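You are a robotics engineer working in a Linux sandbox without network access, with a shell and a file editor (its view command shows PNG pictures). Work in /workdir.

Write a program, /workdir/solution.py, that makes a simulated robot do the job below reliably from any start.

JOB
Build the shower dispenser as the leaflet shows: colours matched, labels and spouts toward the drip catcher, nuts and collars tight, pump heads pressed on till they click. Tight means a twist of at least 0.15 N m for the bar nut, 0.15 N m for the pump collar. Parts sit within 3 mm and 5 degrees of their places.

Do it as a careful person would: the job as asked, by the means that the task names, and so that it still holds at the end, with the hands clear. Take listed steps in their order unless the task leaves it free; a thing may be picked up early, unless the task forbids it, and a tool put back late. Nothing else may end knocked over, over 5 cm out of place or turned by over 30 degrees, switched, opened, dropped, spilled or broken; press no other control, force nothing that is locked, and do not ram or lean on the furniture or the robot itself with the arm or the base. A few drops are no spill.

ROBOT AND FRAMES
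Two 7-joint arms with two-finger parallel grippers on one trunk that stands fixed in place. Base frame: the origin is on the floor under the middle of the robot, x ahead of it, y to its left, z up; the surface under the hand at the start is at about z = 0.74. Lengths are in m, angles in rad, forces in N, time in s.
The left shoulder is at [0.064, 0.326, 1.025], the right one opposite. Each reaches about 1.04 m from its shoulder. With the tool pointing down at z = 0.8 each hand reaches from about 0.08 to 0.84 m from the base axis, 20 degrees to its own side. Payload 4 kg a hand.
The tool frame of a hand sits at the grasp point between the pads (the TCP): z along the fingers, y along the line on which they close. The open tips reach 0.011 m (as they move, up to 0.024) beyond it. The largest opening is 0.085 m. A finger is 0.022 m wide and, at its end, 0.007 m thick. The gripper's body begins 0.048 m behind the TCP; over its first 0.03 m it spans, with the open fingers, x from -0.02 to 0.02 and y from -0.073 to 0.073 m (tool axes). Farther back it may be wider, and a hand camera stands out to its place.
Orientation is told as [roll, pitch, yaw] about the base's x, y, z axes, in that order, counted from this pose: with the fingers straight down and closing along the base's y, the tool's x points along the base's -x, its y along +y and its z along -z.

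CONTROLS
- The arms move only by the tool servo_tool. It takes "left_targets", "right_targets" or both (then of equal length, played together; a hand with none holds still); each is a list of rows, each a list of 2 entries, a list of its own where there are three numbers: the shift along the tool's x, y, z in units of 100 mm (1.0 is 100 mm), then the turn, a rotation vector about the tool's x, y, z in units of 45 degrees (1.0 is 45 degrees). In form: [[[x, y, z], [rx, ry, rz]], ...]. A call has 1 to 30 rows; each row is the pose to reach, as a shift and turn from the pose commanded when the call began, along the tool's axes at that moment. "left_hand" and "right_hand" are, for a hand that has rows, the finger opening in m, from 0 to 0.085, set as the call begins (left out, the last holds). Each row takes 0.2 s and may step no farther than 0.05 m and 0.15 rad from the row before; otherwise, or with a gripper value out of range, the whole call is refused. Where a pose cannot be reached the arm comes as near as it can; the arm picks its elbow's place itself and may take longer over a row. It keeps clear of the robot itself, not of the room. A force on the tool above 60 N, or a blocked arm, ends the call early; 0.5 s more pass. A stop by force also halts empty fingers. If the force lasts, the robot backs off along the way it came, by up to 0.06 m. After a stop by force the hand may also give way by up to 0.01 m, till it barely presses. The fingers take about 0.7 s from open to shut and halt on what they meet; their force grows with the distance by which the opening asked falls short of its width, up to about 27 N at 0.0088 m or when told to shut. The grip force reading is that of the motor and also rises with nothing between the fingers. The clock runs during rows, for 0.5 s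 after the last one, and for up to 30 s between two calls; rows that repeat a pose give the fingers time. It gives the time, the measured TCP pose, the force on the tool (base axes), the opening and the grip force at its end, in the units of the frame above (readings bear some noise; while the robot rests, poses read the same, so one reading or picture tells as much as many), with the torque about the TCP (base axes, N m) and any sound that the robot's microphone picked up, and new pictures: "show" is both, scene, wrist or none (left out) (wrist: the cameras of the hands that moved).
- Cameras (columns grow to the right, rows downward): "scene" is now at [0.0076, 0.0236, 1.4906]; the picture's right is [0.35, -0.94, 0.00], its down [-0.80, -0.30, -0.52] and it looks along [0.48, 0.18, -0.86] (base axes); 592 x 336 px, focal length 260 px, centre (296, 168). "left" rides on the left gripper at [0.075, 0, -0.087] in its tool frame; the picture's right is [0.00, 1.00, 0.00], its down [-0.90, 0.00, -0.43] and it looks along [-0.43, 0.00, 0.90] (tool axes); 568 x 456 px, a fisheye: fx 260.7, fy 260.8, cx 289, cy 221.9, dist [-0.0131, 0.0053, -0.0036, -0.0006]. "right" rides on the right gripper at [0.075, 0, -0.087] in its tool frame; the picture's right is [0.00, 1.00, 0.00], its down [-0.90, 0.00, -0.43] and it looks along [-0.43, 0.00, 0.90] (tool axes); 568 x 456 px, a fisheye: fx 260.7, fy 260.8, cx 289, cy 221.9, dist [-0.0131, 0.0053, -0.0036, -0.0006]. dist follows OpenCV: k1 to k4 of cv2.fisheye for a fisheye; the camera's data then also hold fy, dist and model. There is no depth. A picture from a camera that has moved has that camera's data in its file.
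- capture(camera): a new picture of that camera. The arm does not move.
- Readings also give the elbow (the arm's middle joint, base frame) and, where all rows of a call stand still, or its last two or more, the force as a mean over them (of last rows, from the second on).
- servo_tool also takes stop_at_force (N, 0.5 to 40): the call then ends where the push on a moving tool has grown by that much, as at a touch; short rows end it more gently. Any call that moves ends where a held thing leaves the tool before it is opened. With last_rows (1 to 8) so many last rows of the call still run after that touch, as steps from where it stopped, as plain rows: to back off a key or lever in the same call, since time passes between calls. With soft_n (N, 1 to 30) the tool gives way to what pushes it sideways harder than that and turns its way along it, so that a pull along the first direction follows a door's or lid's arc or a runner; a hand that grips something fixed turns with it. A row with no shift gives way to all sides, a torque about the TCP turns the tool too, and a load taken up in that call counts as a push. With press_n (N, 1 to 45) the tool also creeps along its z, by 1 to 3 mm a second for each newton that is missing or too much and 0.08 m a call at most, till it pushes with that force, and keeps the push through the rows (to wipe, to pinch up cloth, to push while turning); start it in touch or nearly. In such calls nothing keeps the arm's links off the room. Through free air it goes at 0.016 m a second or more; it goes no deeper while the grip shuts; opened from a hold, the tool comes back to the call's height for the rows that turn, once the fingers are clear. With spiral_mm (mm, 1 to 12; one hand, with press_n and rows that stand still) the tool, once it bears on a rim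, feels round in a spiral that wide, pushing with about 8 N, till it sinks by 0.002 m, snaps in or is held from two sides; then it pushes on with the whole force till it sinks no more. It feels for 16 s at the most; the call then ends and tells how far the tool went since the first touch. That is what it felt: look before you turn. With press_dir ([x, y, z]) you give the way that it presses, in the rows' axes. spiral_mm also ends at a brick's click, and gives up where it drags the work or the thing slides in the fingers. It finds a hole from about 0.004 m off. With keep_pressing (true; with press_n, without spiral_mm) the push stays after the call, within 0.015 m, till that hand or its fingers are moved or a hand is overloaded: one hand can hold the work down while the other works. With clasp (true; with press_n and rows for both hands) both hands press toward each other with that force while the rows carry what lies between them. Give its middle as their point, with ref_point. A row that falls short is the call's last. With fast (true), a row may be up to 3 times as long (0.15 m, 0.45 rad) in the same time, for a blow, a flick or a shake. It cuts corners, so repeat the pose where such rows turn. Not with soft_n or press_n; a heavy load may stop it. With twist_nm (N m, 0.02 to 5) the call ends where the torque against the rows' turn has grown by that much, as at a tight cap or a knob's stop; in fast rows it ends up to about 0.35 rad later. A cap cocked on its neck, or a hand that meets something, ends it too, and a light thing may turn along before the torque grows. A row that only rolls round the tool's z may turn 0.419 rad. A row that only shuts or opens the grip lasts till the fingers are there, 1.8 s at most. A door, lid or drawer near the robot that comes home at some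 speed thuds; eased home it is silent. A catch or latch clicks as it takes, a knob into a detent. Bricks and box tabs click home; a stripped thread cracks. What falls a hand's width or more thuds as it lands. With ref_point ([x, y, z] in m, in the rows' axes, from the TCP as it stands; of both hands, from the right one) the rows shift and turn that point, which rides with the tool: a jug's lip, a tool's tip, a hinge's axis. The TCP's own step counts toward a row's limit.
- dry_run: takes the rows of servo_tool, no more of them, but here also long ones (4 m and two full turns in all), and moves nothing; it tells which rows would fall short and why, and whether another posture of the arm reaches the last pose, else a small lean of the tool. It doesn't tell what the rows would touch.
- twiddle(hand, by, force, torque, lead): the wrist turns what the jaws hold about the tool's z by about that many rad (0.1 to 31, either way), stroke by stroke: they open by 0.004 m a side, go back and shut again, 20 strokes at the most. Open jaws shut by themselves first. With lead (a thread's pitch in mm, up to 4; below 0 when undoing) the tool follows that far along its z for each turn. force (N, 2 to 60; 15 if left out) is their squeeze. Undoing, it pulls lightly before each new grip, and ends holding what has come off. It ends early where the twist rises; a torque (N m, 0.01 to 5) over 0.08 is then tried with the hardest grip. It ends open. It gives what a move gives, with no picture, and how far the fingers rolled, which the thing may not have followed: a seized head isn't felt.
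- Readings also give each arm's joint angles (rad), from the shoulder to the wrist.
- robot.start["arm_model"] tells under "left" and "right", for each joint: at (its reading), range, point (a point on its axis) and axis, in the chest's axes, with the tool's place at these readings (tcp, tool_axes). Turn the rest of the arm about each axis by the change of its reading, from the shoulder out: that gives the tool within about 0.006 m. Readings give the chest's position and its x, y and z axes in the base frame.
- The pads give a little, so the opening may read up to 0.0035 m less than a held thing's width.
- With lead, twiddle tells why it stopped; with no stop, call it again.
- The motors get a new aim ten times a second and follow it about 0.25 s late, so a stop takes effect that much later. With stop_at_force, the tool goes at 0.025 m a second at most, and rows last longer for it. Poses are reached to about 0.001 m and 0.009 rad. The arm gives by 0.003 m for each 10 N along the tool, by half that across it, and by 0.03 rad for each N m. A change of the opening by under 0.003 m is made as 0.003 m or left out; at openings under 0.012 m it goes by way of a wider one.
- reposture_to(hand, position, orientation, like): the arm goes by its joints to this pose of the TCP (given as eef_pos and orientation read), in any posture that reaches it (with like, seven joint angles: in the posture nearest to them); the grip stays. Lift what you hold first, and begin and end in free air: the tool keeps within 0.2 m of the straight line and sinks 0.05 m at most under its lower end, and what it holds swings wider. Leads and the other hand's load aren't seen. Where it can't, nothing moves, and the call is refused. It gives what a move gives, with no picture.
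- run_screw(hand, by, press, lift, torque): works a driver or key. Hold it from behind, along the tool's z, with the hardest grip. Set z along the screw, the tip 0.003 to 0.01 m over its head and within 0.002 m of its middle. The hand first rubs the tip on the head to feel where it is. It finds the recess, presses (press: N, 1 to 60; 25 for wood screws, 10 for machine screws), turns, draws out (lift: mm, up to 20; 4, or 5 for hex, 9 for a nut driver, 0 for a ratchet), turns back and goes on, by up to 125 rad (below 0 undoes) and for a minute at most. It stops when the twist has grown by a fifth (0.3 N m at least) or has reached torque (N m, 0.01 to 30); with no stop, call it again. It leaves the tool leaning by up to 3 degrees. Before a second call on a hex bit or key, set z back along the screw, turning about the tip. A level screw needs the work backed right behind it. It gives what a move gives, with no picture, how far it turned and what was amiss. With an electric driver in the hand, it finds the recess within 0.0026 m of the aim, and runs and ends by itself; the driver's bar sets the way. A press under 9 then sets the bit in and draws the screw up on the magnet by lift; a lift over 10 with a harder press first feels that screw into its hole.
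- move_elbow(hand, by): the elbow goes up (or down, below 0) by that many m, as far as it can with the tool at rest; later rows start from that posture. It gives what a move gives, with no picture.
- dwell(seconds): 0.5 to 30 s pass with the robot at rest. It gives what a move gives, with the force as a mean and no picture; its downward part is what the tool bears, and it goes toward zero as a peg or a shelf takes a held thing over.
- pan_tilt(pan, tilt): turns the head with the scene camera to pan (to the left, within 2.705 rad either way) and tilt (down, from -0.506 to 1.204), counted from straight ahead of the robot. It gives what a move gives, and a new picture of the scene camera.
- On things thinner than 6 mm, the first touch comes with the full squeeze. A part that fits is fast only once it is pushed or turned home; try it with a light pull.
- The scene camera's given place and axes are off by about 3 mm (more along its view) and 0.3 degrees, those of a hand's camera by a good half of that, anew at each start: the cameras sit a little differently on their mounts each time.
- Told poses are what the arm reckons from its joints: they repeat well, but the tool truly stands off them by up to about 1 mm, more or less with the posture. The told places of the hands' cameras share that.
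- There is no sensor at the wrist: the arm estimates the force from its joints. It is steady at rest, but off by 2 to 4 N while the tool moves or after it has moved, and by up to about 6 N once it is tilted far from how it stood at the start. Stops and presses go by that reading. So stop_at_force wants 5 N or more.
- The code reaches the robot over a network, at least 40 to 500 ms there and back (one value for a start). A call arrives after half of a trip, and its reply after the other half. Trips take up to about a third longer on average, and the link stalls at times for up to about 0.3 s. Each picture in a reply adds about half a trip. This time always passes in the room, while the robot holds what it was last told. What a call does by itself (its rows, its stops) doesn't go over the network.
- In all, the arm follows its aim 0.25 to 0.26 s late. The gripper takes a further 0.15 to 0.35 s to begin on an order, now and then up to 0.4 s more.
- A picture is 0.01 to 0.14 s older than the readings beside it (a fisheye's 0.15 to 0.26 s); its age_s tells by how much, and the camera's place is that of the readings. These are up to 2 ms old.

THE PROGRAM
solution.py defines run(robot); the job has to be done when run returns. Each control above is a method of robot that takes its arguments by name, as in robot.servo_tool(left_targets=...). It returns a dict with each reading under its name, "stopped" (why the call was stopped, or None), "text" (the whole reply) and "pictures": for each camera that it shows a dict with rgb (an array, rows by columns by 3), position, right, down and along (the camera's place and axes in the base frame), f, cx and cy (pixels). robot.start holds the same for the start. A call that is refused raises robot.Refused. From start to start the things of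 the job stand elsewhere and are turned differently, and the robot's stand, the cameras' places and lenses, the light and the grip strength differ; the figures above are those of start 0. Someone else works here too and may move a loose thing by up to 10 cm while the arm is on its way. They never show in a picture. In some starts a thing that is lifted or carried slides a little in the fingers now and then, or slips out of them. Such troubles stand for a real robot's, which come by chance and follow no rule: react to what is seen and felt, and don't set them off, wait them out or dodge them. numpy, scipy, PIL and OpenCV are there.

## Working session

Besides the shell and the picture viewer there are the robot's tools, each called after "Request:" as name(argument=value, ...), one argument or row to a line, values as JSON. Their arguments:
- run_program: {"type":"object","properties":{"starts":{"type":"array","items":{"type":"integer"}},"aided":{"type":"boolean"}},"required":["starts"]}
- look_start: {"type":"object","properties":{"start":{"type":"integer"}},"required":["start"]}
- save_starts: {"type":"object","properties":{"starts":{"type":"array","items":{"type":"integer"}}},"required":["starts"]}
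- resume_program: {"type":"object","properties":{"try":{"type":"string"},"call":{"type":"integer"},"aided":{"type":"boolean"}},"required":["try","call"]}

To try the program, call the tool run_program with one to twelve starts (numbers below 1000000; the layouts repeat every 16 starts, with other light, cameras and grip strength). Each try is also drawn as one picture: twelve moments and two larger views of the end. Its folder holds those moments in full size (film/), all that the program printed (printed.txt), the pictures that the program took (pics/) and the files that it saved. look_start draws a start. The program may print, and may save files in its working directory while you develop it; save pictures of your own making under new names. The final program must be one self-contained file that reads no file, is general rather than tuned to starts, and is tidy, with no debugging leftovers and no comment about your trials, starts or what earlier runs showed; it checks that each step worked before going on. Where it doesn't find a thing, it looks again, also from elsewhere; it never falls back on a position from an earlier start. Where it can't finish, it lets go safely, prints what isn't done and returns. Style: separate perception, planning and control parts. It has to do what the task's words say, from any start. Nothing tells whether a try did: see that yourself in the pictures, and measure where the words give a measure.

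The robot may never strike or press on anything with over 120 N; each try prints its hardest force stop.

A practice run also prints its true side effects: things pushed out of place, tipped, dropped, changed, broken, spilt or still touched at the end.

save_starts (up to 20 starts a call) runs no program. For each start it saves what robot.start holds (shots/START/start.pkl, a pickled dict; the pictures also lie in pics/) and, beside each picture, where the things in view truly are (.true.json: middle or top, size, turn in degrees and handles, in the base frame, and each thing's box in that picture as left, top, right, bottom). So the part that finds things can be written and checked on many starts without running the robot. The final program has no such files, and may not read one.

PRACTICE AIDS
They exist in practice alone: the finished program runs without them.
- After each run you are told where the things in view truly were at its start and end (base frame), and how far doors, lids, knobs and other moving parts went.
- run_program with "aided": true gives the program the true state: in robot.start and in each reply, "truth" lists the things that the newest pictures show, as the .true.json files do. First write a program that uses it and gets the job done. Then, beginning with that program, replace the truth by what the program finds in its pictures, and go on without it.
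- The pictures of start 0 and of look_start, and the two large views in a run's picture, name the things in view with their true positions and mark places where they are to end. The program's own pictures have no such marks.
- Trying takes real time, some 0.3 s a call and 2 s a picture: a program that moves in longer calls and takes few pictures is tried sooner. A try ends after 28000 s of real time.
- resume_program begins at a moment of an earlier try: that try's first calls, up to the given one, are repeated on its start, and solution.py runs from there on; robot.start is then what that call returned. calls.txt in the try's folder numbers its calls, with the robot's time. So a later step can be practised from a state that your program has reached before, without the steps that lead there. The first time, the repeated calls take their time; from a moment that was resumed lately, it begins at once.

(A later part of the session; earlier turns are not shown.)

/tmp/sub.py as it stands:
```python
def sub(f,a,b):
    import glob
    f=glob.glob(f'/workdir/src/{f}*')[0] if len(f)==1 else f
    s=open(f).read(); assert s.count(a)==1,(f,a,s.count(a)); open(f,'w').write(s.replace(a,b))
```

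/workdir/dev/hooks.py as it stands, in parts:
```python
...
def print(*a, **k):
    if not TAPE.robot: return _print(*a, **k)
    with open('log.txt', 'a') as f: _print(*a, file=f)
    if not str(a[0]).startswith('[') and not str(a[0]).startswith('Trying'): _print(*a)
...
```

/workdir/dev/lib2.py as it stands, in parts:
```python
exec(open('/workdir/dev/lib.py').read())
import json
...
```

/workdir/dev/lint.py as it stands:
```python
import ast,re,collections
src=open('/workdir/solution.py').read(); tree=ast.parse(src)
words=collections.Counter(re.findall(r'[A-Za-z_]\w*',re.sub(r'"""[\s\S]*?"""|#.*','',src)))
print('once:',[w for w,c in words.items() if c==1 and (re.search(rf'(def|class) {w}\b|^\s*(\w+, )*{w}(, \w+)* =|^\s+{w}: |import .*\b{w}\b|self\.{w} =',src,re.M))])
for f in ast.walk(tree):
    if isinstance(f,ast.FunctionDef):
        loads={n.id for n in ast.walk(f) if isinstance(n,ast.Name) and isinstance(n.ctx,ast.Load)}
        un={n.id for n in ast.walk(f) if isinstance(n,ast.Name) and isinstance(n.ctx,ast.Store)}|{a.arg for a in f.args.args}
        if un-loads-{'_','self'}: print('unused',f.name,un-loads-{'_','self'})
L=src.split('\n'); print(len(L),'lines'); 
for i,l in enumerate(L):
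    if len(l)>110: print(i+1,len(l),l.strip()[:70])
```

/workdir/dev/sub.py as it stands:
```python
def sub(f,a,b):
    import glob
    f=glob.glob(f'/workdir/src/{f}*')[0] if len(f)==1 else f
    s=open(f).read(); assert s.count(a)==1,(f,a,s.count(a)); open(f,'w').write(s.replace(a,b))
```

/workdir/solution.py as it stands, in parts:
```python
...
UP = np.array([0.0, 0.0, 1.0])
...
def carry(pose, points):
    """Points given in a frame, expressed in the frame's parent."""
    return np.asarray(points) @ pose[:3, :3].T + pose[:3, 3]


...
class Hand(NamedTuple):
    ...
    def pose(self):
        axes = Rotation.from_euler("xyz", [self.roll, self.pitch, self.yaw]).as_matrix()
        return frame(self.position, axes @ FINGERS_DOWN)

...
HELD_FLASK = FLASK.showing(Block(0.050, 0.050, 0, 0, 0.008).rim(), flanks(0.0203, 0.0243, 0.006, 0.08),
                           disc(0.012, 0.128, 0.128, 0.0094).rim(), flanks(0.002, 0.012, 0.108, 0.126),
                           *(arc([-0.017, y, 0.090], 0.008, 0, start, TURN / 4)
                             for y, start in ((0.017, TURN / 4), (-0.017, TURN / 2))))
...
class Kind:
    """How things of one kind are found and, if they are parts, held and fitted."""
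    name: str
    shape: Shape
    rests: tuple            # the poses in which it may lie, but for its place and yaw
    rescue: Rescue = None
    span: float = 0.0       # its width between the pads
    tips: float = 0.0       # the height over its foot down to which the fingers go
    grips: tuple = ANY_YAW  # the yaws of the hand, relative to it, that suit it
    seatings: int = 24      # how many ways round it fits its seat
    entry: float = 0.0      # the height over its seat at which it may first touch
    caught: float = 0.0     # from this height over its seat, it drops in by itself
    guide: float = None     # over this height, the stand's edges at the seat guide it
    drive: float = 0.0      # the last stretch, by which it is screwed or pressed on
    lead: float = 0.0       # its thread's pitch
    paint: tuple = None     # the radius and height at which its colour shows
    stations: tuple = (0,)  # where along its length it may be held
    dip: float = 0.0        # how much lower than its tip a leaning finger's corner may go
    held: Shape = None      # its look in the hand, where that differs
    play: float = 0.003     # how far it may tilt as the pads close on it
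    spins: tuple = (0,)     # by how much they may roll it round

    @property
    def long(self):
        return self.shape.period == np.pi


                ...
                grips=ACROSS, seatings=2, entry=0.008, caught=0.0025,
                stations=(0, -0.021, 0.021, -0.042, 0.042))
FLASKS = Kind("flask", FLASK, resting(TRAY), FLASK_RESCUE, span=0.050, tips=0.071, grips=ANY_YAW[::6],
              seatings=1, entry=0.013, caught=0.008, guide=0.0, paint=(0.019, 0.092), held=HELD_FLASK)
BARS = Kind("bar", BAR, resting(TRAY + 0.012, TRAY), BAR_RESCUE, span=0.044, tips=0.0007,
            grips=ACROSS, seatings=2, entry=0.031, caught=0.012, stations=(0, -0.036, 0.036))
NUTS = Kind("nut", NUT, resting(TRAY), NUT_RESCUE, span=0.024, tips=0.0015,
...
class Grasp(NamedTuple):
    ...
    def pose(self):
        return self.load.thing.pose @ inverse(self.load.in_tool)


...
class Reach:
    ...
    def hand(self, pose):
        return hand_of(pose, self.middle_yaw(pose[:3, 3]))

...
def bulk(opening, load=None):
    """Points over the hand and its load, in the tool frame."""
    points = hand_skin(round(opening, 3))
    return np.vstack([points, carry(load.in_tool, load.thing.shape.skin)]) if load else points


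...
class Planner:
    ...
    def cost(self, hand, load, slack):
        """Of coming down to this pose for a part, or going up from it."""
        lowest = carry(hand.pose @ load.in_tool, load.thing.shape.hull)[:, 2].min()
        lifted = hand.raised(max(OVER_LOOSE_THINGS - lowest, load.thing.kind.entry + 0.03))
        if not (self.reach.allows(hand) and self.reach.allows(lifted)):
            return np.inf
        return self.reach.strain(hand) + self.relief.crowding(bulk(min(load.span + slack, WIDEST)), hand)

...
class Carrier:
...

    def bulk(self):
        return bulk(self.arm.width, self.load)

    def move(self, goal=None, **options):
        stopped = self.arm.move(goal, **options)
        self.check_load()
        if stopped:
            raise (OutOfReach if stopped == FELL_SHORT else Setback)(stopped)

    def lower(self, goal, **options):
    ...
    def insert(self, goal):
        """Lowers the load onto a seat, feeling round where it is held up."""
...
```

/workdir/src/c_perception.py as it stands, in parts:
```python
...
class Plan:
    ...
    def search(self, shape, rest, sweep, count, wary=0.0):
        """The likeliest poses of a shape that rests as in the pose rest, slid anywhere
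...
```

View /tmp/a.png

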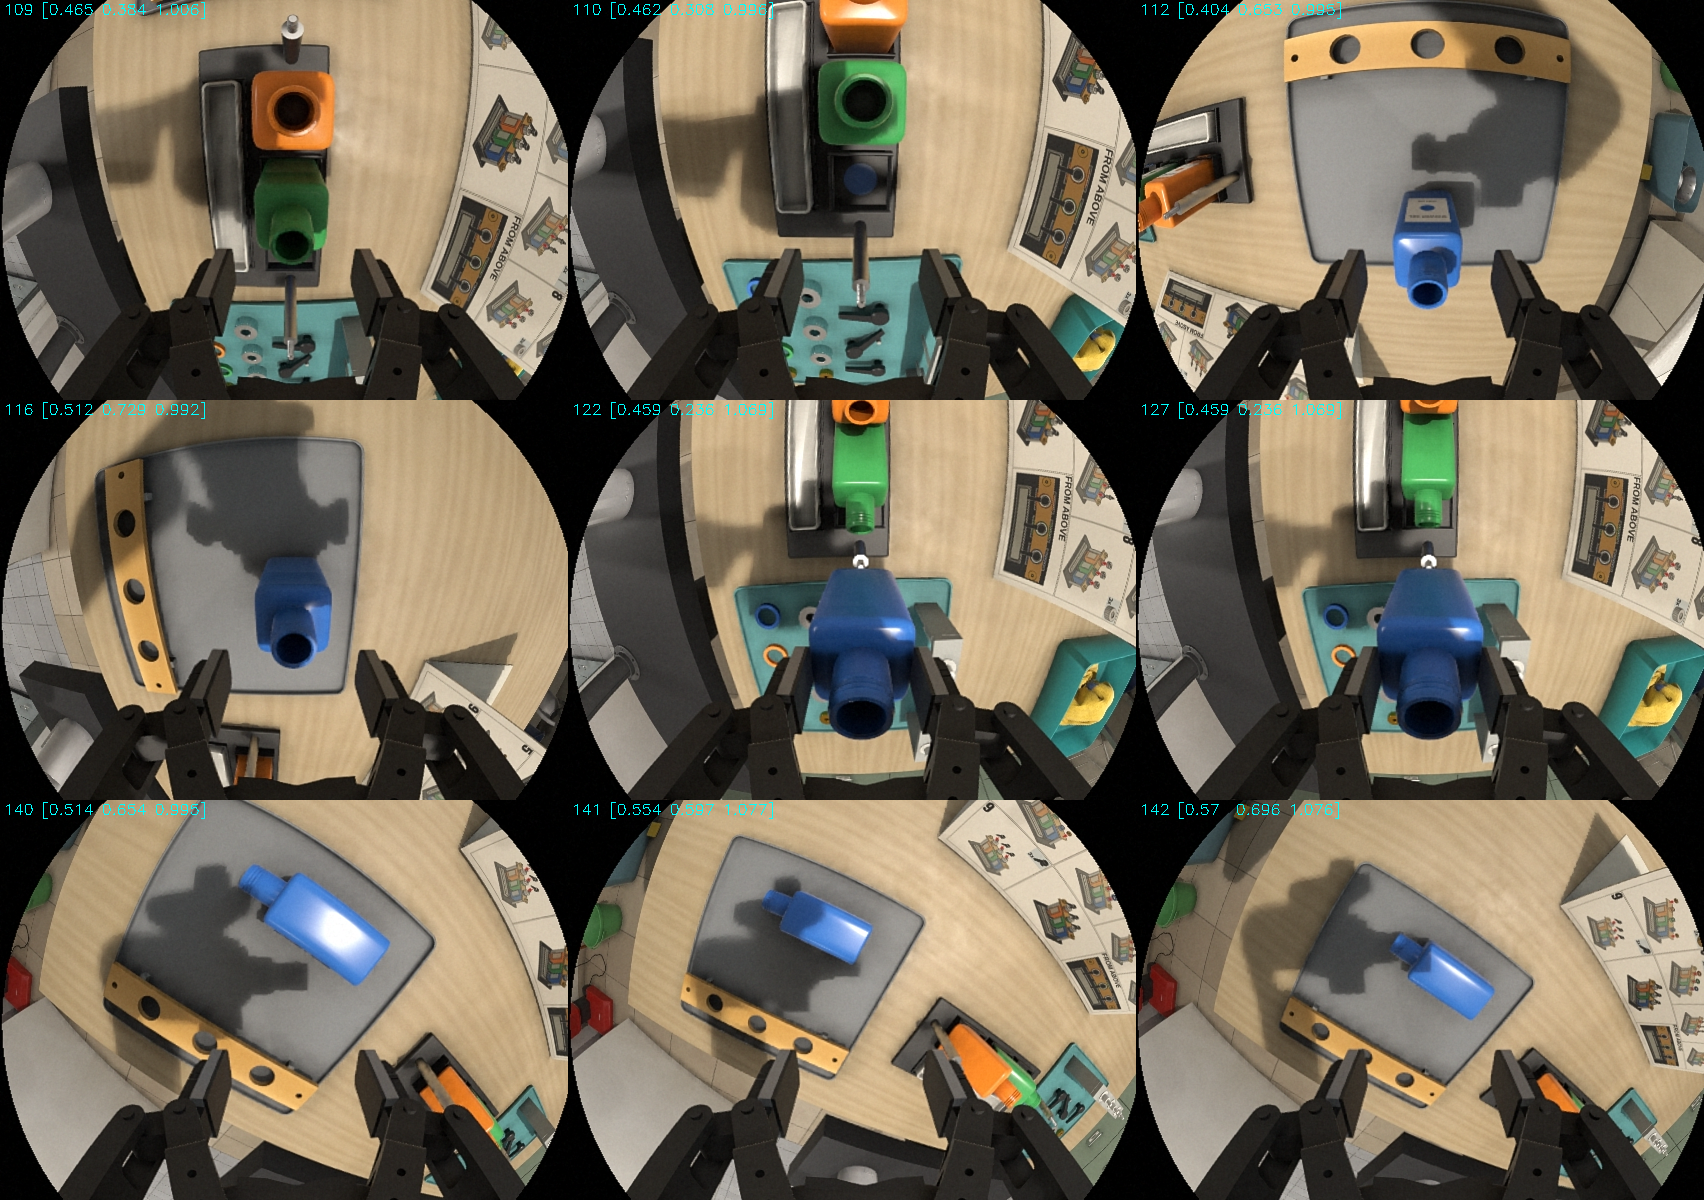

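```bash
cd /workdir; cat dev/hooks.py | head -120; grep -h "grip" runs/034_*/log.txt | head -12
```

```text
# ---------------- development harness (not part of the final program) ----------------
import os, pickle, time, traceback, glob as _glob
np.set_printoptions(suppress=True, linewidth=220, precision=4)
class Tape:
    def __init__(self, robot, old=None, upto=None):
        self.robot, self.log, self.n = robot, [], 0
        self.Refused = robot.Refused if robot else RuntimeError
        self.old, self.upto, self.truth = [], upto, {}
        if old:
            with open(old + '/tape.pkl', 'rb') as f:
                try:
                    while True: self.old.append(pickle.load(f))
                except EOFError: pass
        self.out = open('tape.pkl', 'wb') if robot else None
        self.start = self.back(0) if old else robot.start
        self.keep('start', {}, self.start)
    def back(self, n):
        r = dict(self.old[n][2]); r['pictures'] = {k: dict(p, rgb=cv2.imdecode(p['png'], 1)) for k, p in (r.get('pictures') or {}).items() if 'png' in p}
        return r
    def keep(self, name, kw, r):
        self.reply = r
        slim = dict(r, pictures={k: {'png': p['png'] if 'png' in p else cv2.imencode('.png', p['rgb'])[1], **{a: b for a, b in p.items() if a != 'rgb'}} for k, p in (r.get('pictures') or {}).items()})
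        if self.out: pickle.dump((name, kw, slim), self.out); self.out.flush()
        if r.get('truth') is not None: self.truth = r['truth']
    def __getattr__(self, name):
        def call(**kw):
            self.n += 1
            if self.old and self.n <= (self.upto or 10**9):
                if self.n >= len(self.old): raise SystemExit('tape ends')
                if self.old[self.n][0] != name or sorted(self.old[self.n][1]) != sorted(kw) or (name == 'servo_tool' and 'left_targets' in kw and np.abs(np.subtract(kw['left_targets'][-1], self.old[self.n][1]['left_targets'][-1])).max() > .1):
                    print('  !! tape differs at', self.n, name, sorted(kw), self.old[self.n][0], sorted(self.old[self.n][1]))
                    if not self.robot: raise SystemExit
                r = self.back(self.n)
            else:
                r = getattr(self.robot, name)(**kw)
            self.keep(name, kw, r)
            if r.get('heard') or (r['stopped'] and 'changed by as much' not in r['stopped']): say('   ~', name, r.get('heard'), r['stopped'], r['left_ft_force'][2])
            if 'spiral_mm' in kw: say('   ~spiral', r.get('the left tool went since the first touch'))
            return r
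        return call
_print = print
def print(*a, **k):
    if not TAPE.robot: return _print(*a, **k)
    with open('log.txt', 'a') as f: _print(*a, file=f)
    if not str(a[0]).startswith('[') and not str(a[0]).startswith('Trying'): _print(*a)
def say(*a): print(f"[{TAPE.n} {TAPE.reply['t']:.0f}s]", *a)
def note(tag, **k):
    if TAPE.robot:
        with open('notes.pkl', 'ab') as f: pickle.dump((tag, TAPE.n, k), f)
def mm(v): return np.round(np.asarray(v) * 1000, 1)
def dpose(a, b):
    d = inverse(a) @ b; return f"{mm(d[:3,3])} {np.round(np.degrees(turn_of(d[:3,:3])),1)}"
def spy(owner, name, after):
    inner = getattr(owner, name) if not isinstance(owner, dict) else owner[name]
    def outer(*a, **k):
        r = inner(*a, **k); after(r, *a, **k); return r
    owner.__setitem__(name, outer) if isinstance(owner, dict) else setattr(owner, name, outer)
def before(owner, name, first):
    inner = getattr(owner, name)
    def outer(*a, **k):
        first(*a, **k); return inner(*a, **k)
    setattr(owner, name, outer)
LAST = {}
spy(globals(), 'fit', lambda r, views, shape, pose, leeway, in_hand=False: LAST.update(fit=r, start=pose, views=views, shape=shape))
spy(globals(), 'grip_seen', lambda r, view, kind, pose: say(f'   in hand {r.score:.2f} seen {r.seen:.2f} foot', mm(view.hand_pose[:3,:3].T @ (r.pose[:3,3] - pose[:3,3])), np.round(np.degrees(view.hand_pose[:3,:3].T @ turn_of(r.pose[:3,:3] @ pose[:3,:3].T)), 1)))
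spy(globals(), 'settled', lambda r, views, thing, pose: len(views) == 2 and say(f"   at {r[:3,3]} yaw {np.degrees(yaw_of(r)):.0f} tilt {np.degrees(tilt_of(r)):.0f} free z {pose[2,3]:.4f} score {LAST['fit'].score:.2f}"))
spy(globals(), 'discover', lambda r, plan, t, o: (r is None or TAPE.n > 30) and say('   found', t.kind.name, t.colour or '', r and f'{r.pose[:3,3]} {np.degrees(yaw_of(r.pose)):.0f} {np.degrees(tilt_of(r.pose)):.0f} {r.score:.2f}'))
spy(globals(), 'sighted', lambda r, views, t, pose, reach: r is None and (reach != 0.003 or pose is t.pose) and say('   not sighted', t.kind.name, f"{LAST['fit'].score:.2f} {LAST['fit'].seen:.2f}"))
spy(globals(), 'seated', lambda r, views, kind, pose: say('   measured', r and f"{dpose(pose, r.pose)} score {r.score:.2f} seen {r.seen:.2f}"))
spy(Scout, 'calibrate', lambda r, b: say('mount', mm(b.mount), 'stand', b.stand.position, np.degrees(yaw_of(b.stand.pose)).round(1)))
before(Builder, 'install', lambda b, step: say('STEP', step, step.seat[0], f'cpu {time.process_time():.0f}'))
before(Carrier, 'take', lambda s, g: (g.blind or g.cost > 3 or g.opening < g.load.span + .01) and say(f'   grasp cost {g.cost:.1f} blind {g.blind} span {g.load.span:.3f} slack {g.opening - g.load.span:.3f} tcp in thing', mm(inverse(g.load.in_tool)[:3,3])))
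spy(globals(), 'discover_fallen', lambda rr, views, t, *a: say('   fallen?', len(views), t.kind.name, [f'{carry(r.pose, t.shape.middle).round(3)} tilt {np.degrees(tilt_of(r.pose)):.0f} score {r.score:.2f} seen {r.seen:.2f}' for r in rr[:2]], truth_of(t)))
before(Scout, 'search', lambda s, t, views, area, floors, *a: note('search', kind=t.kind.name, colour=t.colour, pose=t.pose, low=area[0], high=area[1], floors=floors, views=len(views), mount=s.mount, known=[(k.kind.name, k.pose, None if k.shape is k.kind.shape else (list(map(tuple, k.shape.blocks)), k.shape.drawn)) for k in s.scene.planner(but=t).things]))
spy(Scout, 'examine', lambda r, s, t: (note('searched', ok=r, pose=t.pose, fallen=t.fallen), say('   searched', r, 'fallen', t.fallen, f'tilt {np.degrees(tilt_of(t.pose)):.0f}', f'cpu {time.process_time():.0f}')))
spy(Carrier, 'put_down', lambda r, c, pose: say(f'   put down at {pose[:3,3]} tilt {np.degrees(tilt_of(pose)):.0f} pitch {c.arm.hand.pitch:.2f} F {c.arm.force} cpu {time.process_time():.0f}'))
def truth_of(t):
    key = {'bar': 'locking', 'pump head': 'head', 'pump core': 'core'}.get(t.kind.name, t.kind.name)
    return [(k['centre'], k.get('tilt')) for k in TAPE.truth if key in k['name'] and (k.get('tilt') or t.pose is None or spacing(k['centre'], t.position) < 0.25)]
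spy(Builder, 'pick', lambda r, b, t, step=None: say(f'   picked w {b.arm.width:.4f} yaw-mid {b.arm.hand.yaw - b.scene.reach.middle_yaw(b.arm.hand.position):.2f} pitch {b.arm.hand.pitch:.2f} roll {b.arm.hand.roll:.2f} dev', mm(b.arm.hand.position - b.arm.commanded.position)))
spy(Scout, 'true_start', lambda r, b, step, views: say(f"   seat {r[:3,3]} guide {mm((inverse(b.scene.start(step)) @ r)[:2,3])} score {LAST['fit'].score:.2f} stand yaw {np.degrees(yaw_of(b.stand.pose)):.1f}"))
spy(Carrier, 'insert', lambda r, b, goal: say(f'   inserted dev', mm(b.arm.hand.position - goal.position), 'F', b.arm.force, f'pitch {b.arm.hand.pitch:.2f}'))
spy(Scene, 'sits', lambda r, s, part, step, *a: say('   sits', r, dpose(s.seat(step), part.pose)))
spy(Arm, 'screw', lambda r, a, *x: say('   screwed', r, a.hand.position))
spy(Carrier, 'press_home', lambda r, c, h: say('   pressed', mm(c.arm.hand.position[2] - h), 'F', c.arm.force))
before(Scout, 'check_grip', lambda b, view: note('grip', kind=b.carrier.load.thing.kind.name, in_tool=b.carrier.load.in_tool, mount=b.mount))
_build0 = Builder.build
def _guard(self):
    try: Builder.build0(self)
    except (Setback, self.robot.Refused): raise
    except Exception as e: print('CRASH', repr(e)[:150], [(f.name, f.lineno) for f in traceback.extract_tb(e.__traceback__) if f.name != 'outer'][-4:]); raise
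Builder.build0, Builder.build = _build0, _guard
_run = run
def run(robot, old=None, upto=None):
    global TAPE
    cv2.setNumThreads(1)
    if robot and RESUME: old, upto = RESUME
    TAPE = Tape(robot, old, upto)
    try: _run(TAPE)
    except Exception as e: print('CRASH', repr(e)[:150], [(f.name, f.lineno) for f in traceback.extract_tb(e.__traceback__) if f.name != 'outer'][-4:])
    say('END', f'cpu {time.process_time():.0f}')
before_seated = seated
def seated(views, kind, pose):
    note('seated', kind=kind.name, pose=pose); return before_seated(views, kind, pose)
```

View /workdir/runs/039_start198/film.png

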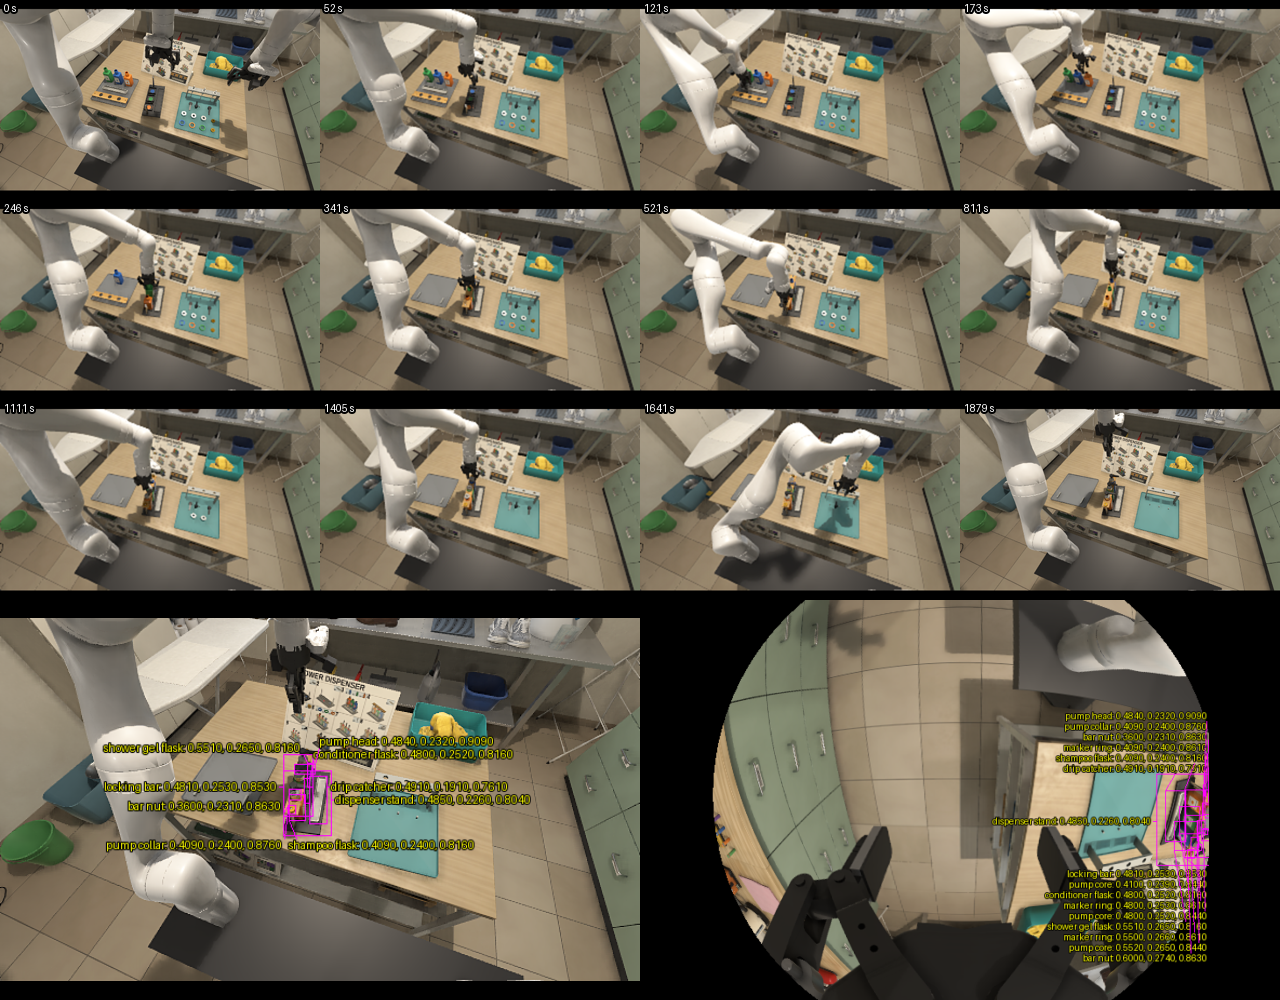

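```bash
cd /workdir; cat > /tmp/w3.py <<'E'
import glob,re,numpy as np,collections
D=collections.defaultdict(list)
for f in sorted(glob.glob('/workdir/runs/0[23]*_start*/log.txt')):
    step=None
    for l in open(f):
        m=re.search(r'STEP (.*?) -?[\d.]+ cpu',l)
        if m: step=m.group(1).split()[-1]
        m=re.search(r'in hand ([\d.]+) seen [\d.]+ foot \[(.*?)\] \[(.*?)\]',l)
        if m: D[step].append((float(m.group(1)),*map(float,m.group(2).split()),*map(float,m.group(3).split()),f.split('/')[3],l.split(']')[0]))
for k,v in D.items():
    a=np.array([x[:7] for x in v]); n=np.linalg.norm(a[:,1:4],axis=1)
    print(k,len(v),'>3mm',(n>3).sum(),'low score',(a[:,0]<0.4).sum())
    for i in np.argsort(-a[:,3])[:8]: print('    ',v[i])
E
python3 /tmp/w3.py; grep -n "def grip_seen" -A28 src/c_perception.py
```

```text
flask 311 >3mm 24 low score 0
     (0.75, 0.8, -0.7, 21.2, -0.0, 0.1, -0.0, '030_start102', '[41 164s')
     (0.7, -0.2, -0.1, 13.2, 0.3, -1.6, -0.1, '028_start63', '[104 327s')
     (0.71, -2.2, 1.1, 10.7, -0.8, -0.3, 0.1, '031_start112', '[60 207s')
     (0.68, -2.7, -0.0, 10.5, 0.4, -0.7, -0.0, '029_start109', '[125 402s')
     (0.64, -2.1, 1.0, 10.2, -0.3, -0.5, 0.0, '028_start57', '[137 408s')
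     (0.73, -1.3, 0.5, 8.4, -0.0, -0.7, -0.0, '027_start63', '[212 779s')
     (0.65, -0.6, -0.1, 8.3, 0.4, -0.3, -0.1, '038_start183', '[94 285s')
     (0.57, -1.1, -0.6, 8.2, 0.3, 0.3, -0.1, '034_start152', '[114 312s')
bar 105 >3mm 4 low score 0
     (0.83, -0.2, -0.2, 6.0, -0.0, -0.4, -0.1, '032_start139', '[137 402s')
     (0.82, 0.5, 1.0, 4.4, 0.0, -0.8, -0.1, '029_start111', '[242 778s')
     (0.85, -0.2, 0.6, 4.2, -0.0, -0.2, -0.1, '037_start173', '[110 362s')
     (0.77, -0.7, -0.5, 2.8, 0.0, -0.1, -0.1, '032_start118', '[112 342s')
     (0.79, 0.1, 0.4, 2.3, 0.0, -0.3, -0.1, '024_start57', '[111 333s')
     (0.84, -0.1, -0.5, 2.1, 0.0, -0.4, 0.1, '029_start102', '[114 404s')
     (0.75, 1.8, -0.1, 0.9, 0.1, -0.4, 0.0, '033_start142', '[118 365s')
     (0.79, 1.4, 0.5, 0.9, 0.0, -0.5, -0.1, '029_start103', '[115 389s')
nut 191 >3mm 3 low score 0
     (0.63, 0.4, 0.0, 4.2, -0.0, 0.7, -0.0, '033_start148', '[151 580s')
     (0.73, 1.0, 0.1, 3.1, 0.0, 0.3, 0.0, '028_start57', '[260 876s')
     (0.73, 0.3, -0.3, 2.8, 0.0, 2.0, -0.0, '032_start118', '[152 608s')
     (0.64, -1.2, 0.5, 2.4, 0.0, 1.1, 0.0, '033_start148', '[128 362s')
     (0.65, -2.3, 0.2, 2.2, -0.0, 1.9, -0.0, '032_start130', '[202 624s')
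     (0.65, 1.4, -0.1, 1.5, -0.0, 0.0, 0.0, '033_start141', '[193 745s')
     (0.74, 1.2, -0.6, 1.3, 0.0, 0.0, 0.0, '034_start154', '[165 639s')
     (0.71, 1.1, 0.1, 1.1, 0.0, 0.0, 0.0, '031_start118', '[204 665s')
ring 279 >3mm 1 low score 0
     (0.74, -0.2, -0.5, 0.3, -0.0, 0.1, 0.0, '023_start49', '[218 950s')
     (0.69, 1.7, -0.1, 0.2, 0.0, -0.1, 0.0, '031_start119', '[202 906s')
     (0.69, 0.9, -0.9, 0.1, 0.0, -0.0, 0.0, '032_start135', '[185 898s')
     (0.67, 0.7, -0.9, 0.1, -0.0, 0.0, -0.0, '023_start49', '[201 910s')
     (0.73, 2.0, -0.3, -0.0, -0.0, -0.1, 0.0, '032_start139', '[233 955s')
     (0.78, -0.1, -0.4, -0.1, 0.0, -0.0, -0.0, '023_start51', '[199 913s')
     (0.72, 1.6, -1.2, -0.1, 0.0, -0.1, 0.0, '038_start188', '[207 880s')
     (0.74, 0.1, -0.6, -0.1, -0.0, -0.0, -0.0, '023_start48', '[178 806s')
core 274 >3mm 14 low score 1
     (0.8, 1.2, -1.2, 3.0, 0.1, -0.6, 0.0, '023_start49', '[308 1192s')
     (0.75, -2.0, -1.2, 2.5, 0.1, -1.2, 0.0, '033_start141', '[268 1084s')
     (0.77, 1.1, -1.1, 0.9, 0.1, -0.0, -0.0, '031_start112', '[312 1219s')
     (0.68, 1.3, -0.8, 0.7, 0.1, 0.1, 0.0, '033_start139', '[300 1109s')
     (0.68, 0.9, -0.8, 0.6, 0.2, 0.0, 0.0, '033_start147', '[276 1062s')
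     (0.55, 0.0, 1.2, 0.5, -0.5, -0.1, 0.2, '038_start185', '[291 1146s')
     (0.78, 0.8, -0.7, 0.5, 0.1, 0.0, 0.0, '029_start102', '[247 1103s')
     (0.6, 1.1, -0.9, 0.5, 0.1, 0.1, 0.0, '028_start56', '[614 1717s')
collar 267 >3mm 6 low score 1
     (0.5, -0.3, -0.2, 4.3, 0.0, 0.2, 0.0, '024_start58', '[527 1976s')
     (0.52, -0.2, -0.5, 3.6, 0.0, 6.8, 0.0, '024_start58', '[432 1703s')
     (0.52, 0.1, -0.6, 3.1, 0.0, 7.1, -0.0, '024_start58', '[495 1885s')
     (0.52, 0.4, -0.3, 2.6, 0.0, 6.9, 0.0, '024_start58', '[462 1791s')
     (0.59, 1.1, -0.9, 0.7, -0.0, 0.0, -0.0, '034_start153', '[317 1348s')
     (0.7, 0.9, -0.7, 0.7, 0.0, 0.0, 0.0, '029_start106', '[324 1220s')
     (0.67, -0.0, -0.5, 0.6, -0.0, 0.0, -0.0, '034_start155', '[312 1278s')
     (0.62, 0.8, -0.8, 0.6, -0.0, 0.0, 0.0, '029_start102', '[335 1523s')
head 242 >3mm 6 low score 1
     (0.74, 2.8, -1.2, 3.2, 1.0, -1.0, -0.2, '036_start161', '[485 1860s')
     (0.61, 1.4, 0.8, 1.0, -0.5, 2.2, -1.0, '036_start166', '[456 1722s')
     (0.76, 1.2, -0.9, 0.8, 0.6, 0.1, 0.6, '023_start51', '[392 1654s')
     (0.73, 1.4, -0.7, 0.8, 0.0, 0.0, 0.3, '034_start150', '[563 2019s')
     (0.63, 4.2, -0.5, 0.7, 2.6, 9.6, 8.3, '034_start154', '[380 1568s')
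     (0.75, 0.7, -0.8, 0.7, 0.3, -1.5, 0.4, '024_start57', '[430 1666s')
     (0.66, 2.1, -0.2, 0.7, -0.1, 3.0, -1.0, '031_start122', '[417 1644s')
     (0.7, 0.4, 0.7, 0.6, -2.1, -0.2, -1.9, '023_start48', '[491 1756s')
216:def grip_seen(view, kind, pose):
217-    """The pose of a held part that was at this pose unless it has slid."""
218-    shape, hand = kind.held or kind.shape, view.hand_pose
219-    toward = bearing(carry(inverse(pose), view.eye))
220-    facing = upright((0, 0, 0), toward - wrap(toward, shape.period) if shape.period else toward)
221-    rolled = [pose @ facing @ upright((0, 0, 0), spin) for spin in kind.spins]
222-    fits = [fit([view], shape, pose, gripped(pose, hand, 0.0005, kind.play, kind.play), in_hand=True)
223-            for pose in rolled]
224-    pose, firm = max(zip(rolled, fits), key=lambda option: option[1].score)
225-    steps = gripped(pose, hand, 0.006, 0.09, 0)[[0, 2, 3]]
226-    slid, ends = [], np.array([(0, 0, 0), (0, 0, shape.top)])
227-    downward = (-1, 0, 1) if firm.score > 0.6 else range(-1, 5)
228-    for counts in product((-1, 0, 1), downward, (-1, 0, 1)):
229-        start = nudged(pose, counts @ steps)
230-        found = fit([view], shape, start, gripped(start, hand, 0.0035, 0.05, kind.play), in_hand=True)
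231-        moved = np.abs(carry(inverse(pose) @ found.pose, ends) - ends).max()
232-        slid.append((found.score * min(found.seen / max(firm.seen, 0.01) + 0.2, 1) - 5 * moved, found))
233-    merit, found = max(slid, key=lambda option: option[0])
234-    best = found if merit > firm.score + 0.06 else firm
235-    return best._replace(pose=best.pose @ inverse(facing))
236-
237-
238-def calibrate(views, pose):
239-    """The camera's true mount and the stand's pose, from views all round its dots."""
240-    marks = []
241-    for view in views:
242-        own = fit([view], DOTS, pose, np.diag([0.008, 0.008, 0.007, 0, 0, 0.03])[[0, 1, 2, 5]])
243-        if own.score < 0.6:
244-            return None
```

```bash
cd /workdir; cp solution.py old/final_039.py; rm -rf old/src13; cp -r src old/src13; cat > /tmp/e3.py <<'E'
import sys; sys.path.insert(0,'/workdir/dev')
from sub import sub
sub('b', '''    spins: tuple = (0,)     # by how much they may roll it round
''','''    spins: tuple = (0,)     # by how much they may roll it round
    sag: float = 0.0        # how far it may come down in the fingers and still be held
''')
sub('b', '''                stations=(0, -0.021, 0.021, -0.042, 0.042))''','''                stations=(0, -0.021, 0.021, -0.042, 0.042), sag=0.015)''')
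sub('b', '''              seatings=1, entry=0.013, caught=0.008, guide=0.0, paint=(0.019, 0.092), held=HELD_FLASK)''',
'''              seatings=1, entry=0.013, caught=0.008, guide=0.0, paint=(0.019, 0.092), held=HELD_FLASK,
              sag=0.025)''')
sub('b', '''seatings=2, entry=0.031, caught=0.012, stations=(0, -0.036, 0.036))''','''seatings=2, entry=0.031, caught=0.012, stations=(0, -0.036, 0.036), sag=0.008)''')
sub('d', '''        lowest = carry(hand.pose @ load.in_tool, load.thing.shape.hull)[:, 2].min()
        lifted''','''        lowest = carry(hand.pose @ load.in_tool, load.thing.shape.hull)[:, 2].min() - load.thing.kind.sag
        lifted''')
sub('f', '''    def bulk(self):
        return bulk(self.arm.width, self.load)
''','''    def bulk(self):
        """Points over the hand and its load, also where the load would be if it sagged."""
        points, load = bulk(self.arm.width, self.load), self.load
        if load and load.thing.kind.sag:
            down = self.arm.commanded.pose[:3, :3].T @ -UP
            sagged = carry(load.in_tool, load.thing.shape.skin) + load.thing.kind.sag * down
            return np.vstack([points, sagged])
        return points
''')
E
python3 /tmp/e3.py; grep -n "\.bulk()" src/*
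```

```text
src/f_job.py:45:        points = np.vstack([self.bulk(), bulk(options.get("opening", self.arm.width))])
src/f_job.py:184:        planner, points, views = self.scene.planner(), self.carrier.bulk(), []
src/f_job.py:329:            hand = self.scene.planner().overlook(carry(pose, (0, -0.11, 0)), self.carrier.bulk(),
src/f_job.py:353:            views = [self.look(self.scene.planner().vantage(hover(), point, self.carrier.bulk()))]
src/f_job.py:394:        here, planner, points = self.arm.commanded, self.scene.planner(), self.carrier.bulk()
```

```bash
cd /workdir; dev/build final; python3 dev/lint.py; awk 'length>110' solution.py; python3 -c "import solution"
```

```text
once: ['numpy', '__post_init__', '__str__']
unused look {'close'}
2348 lines
```

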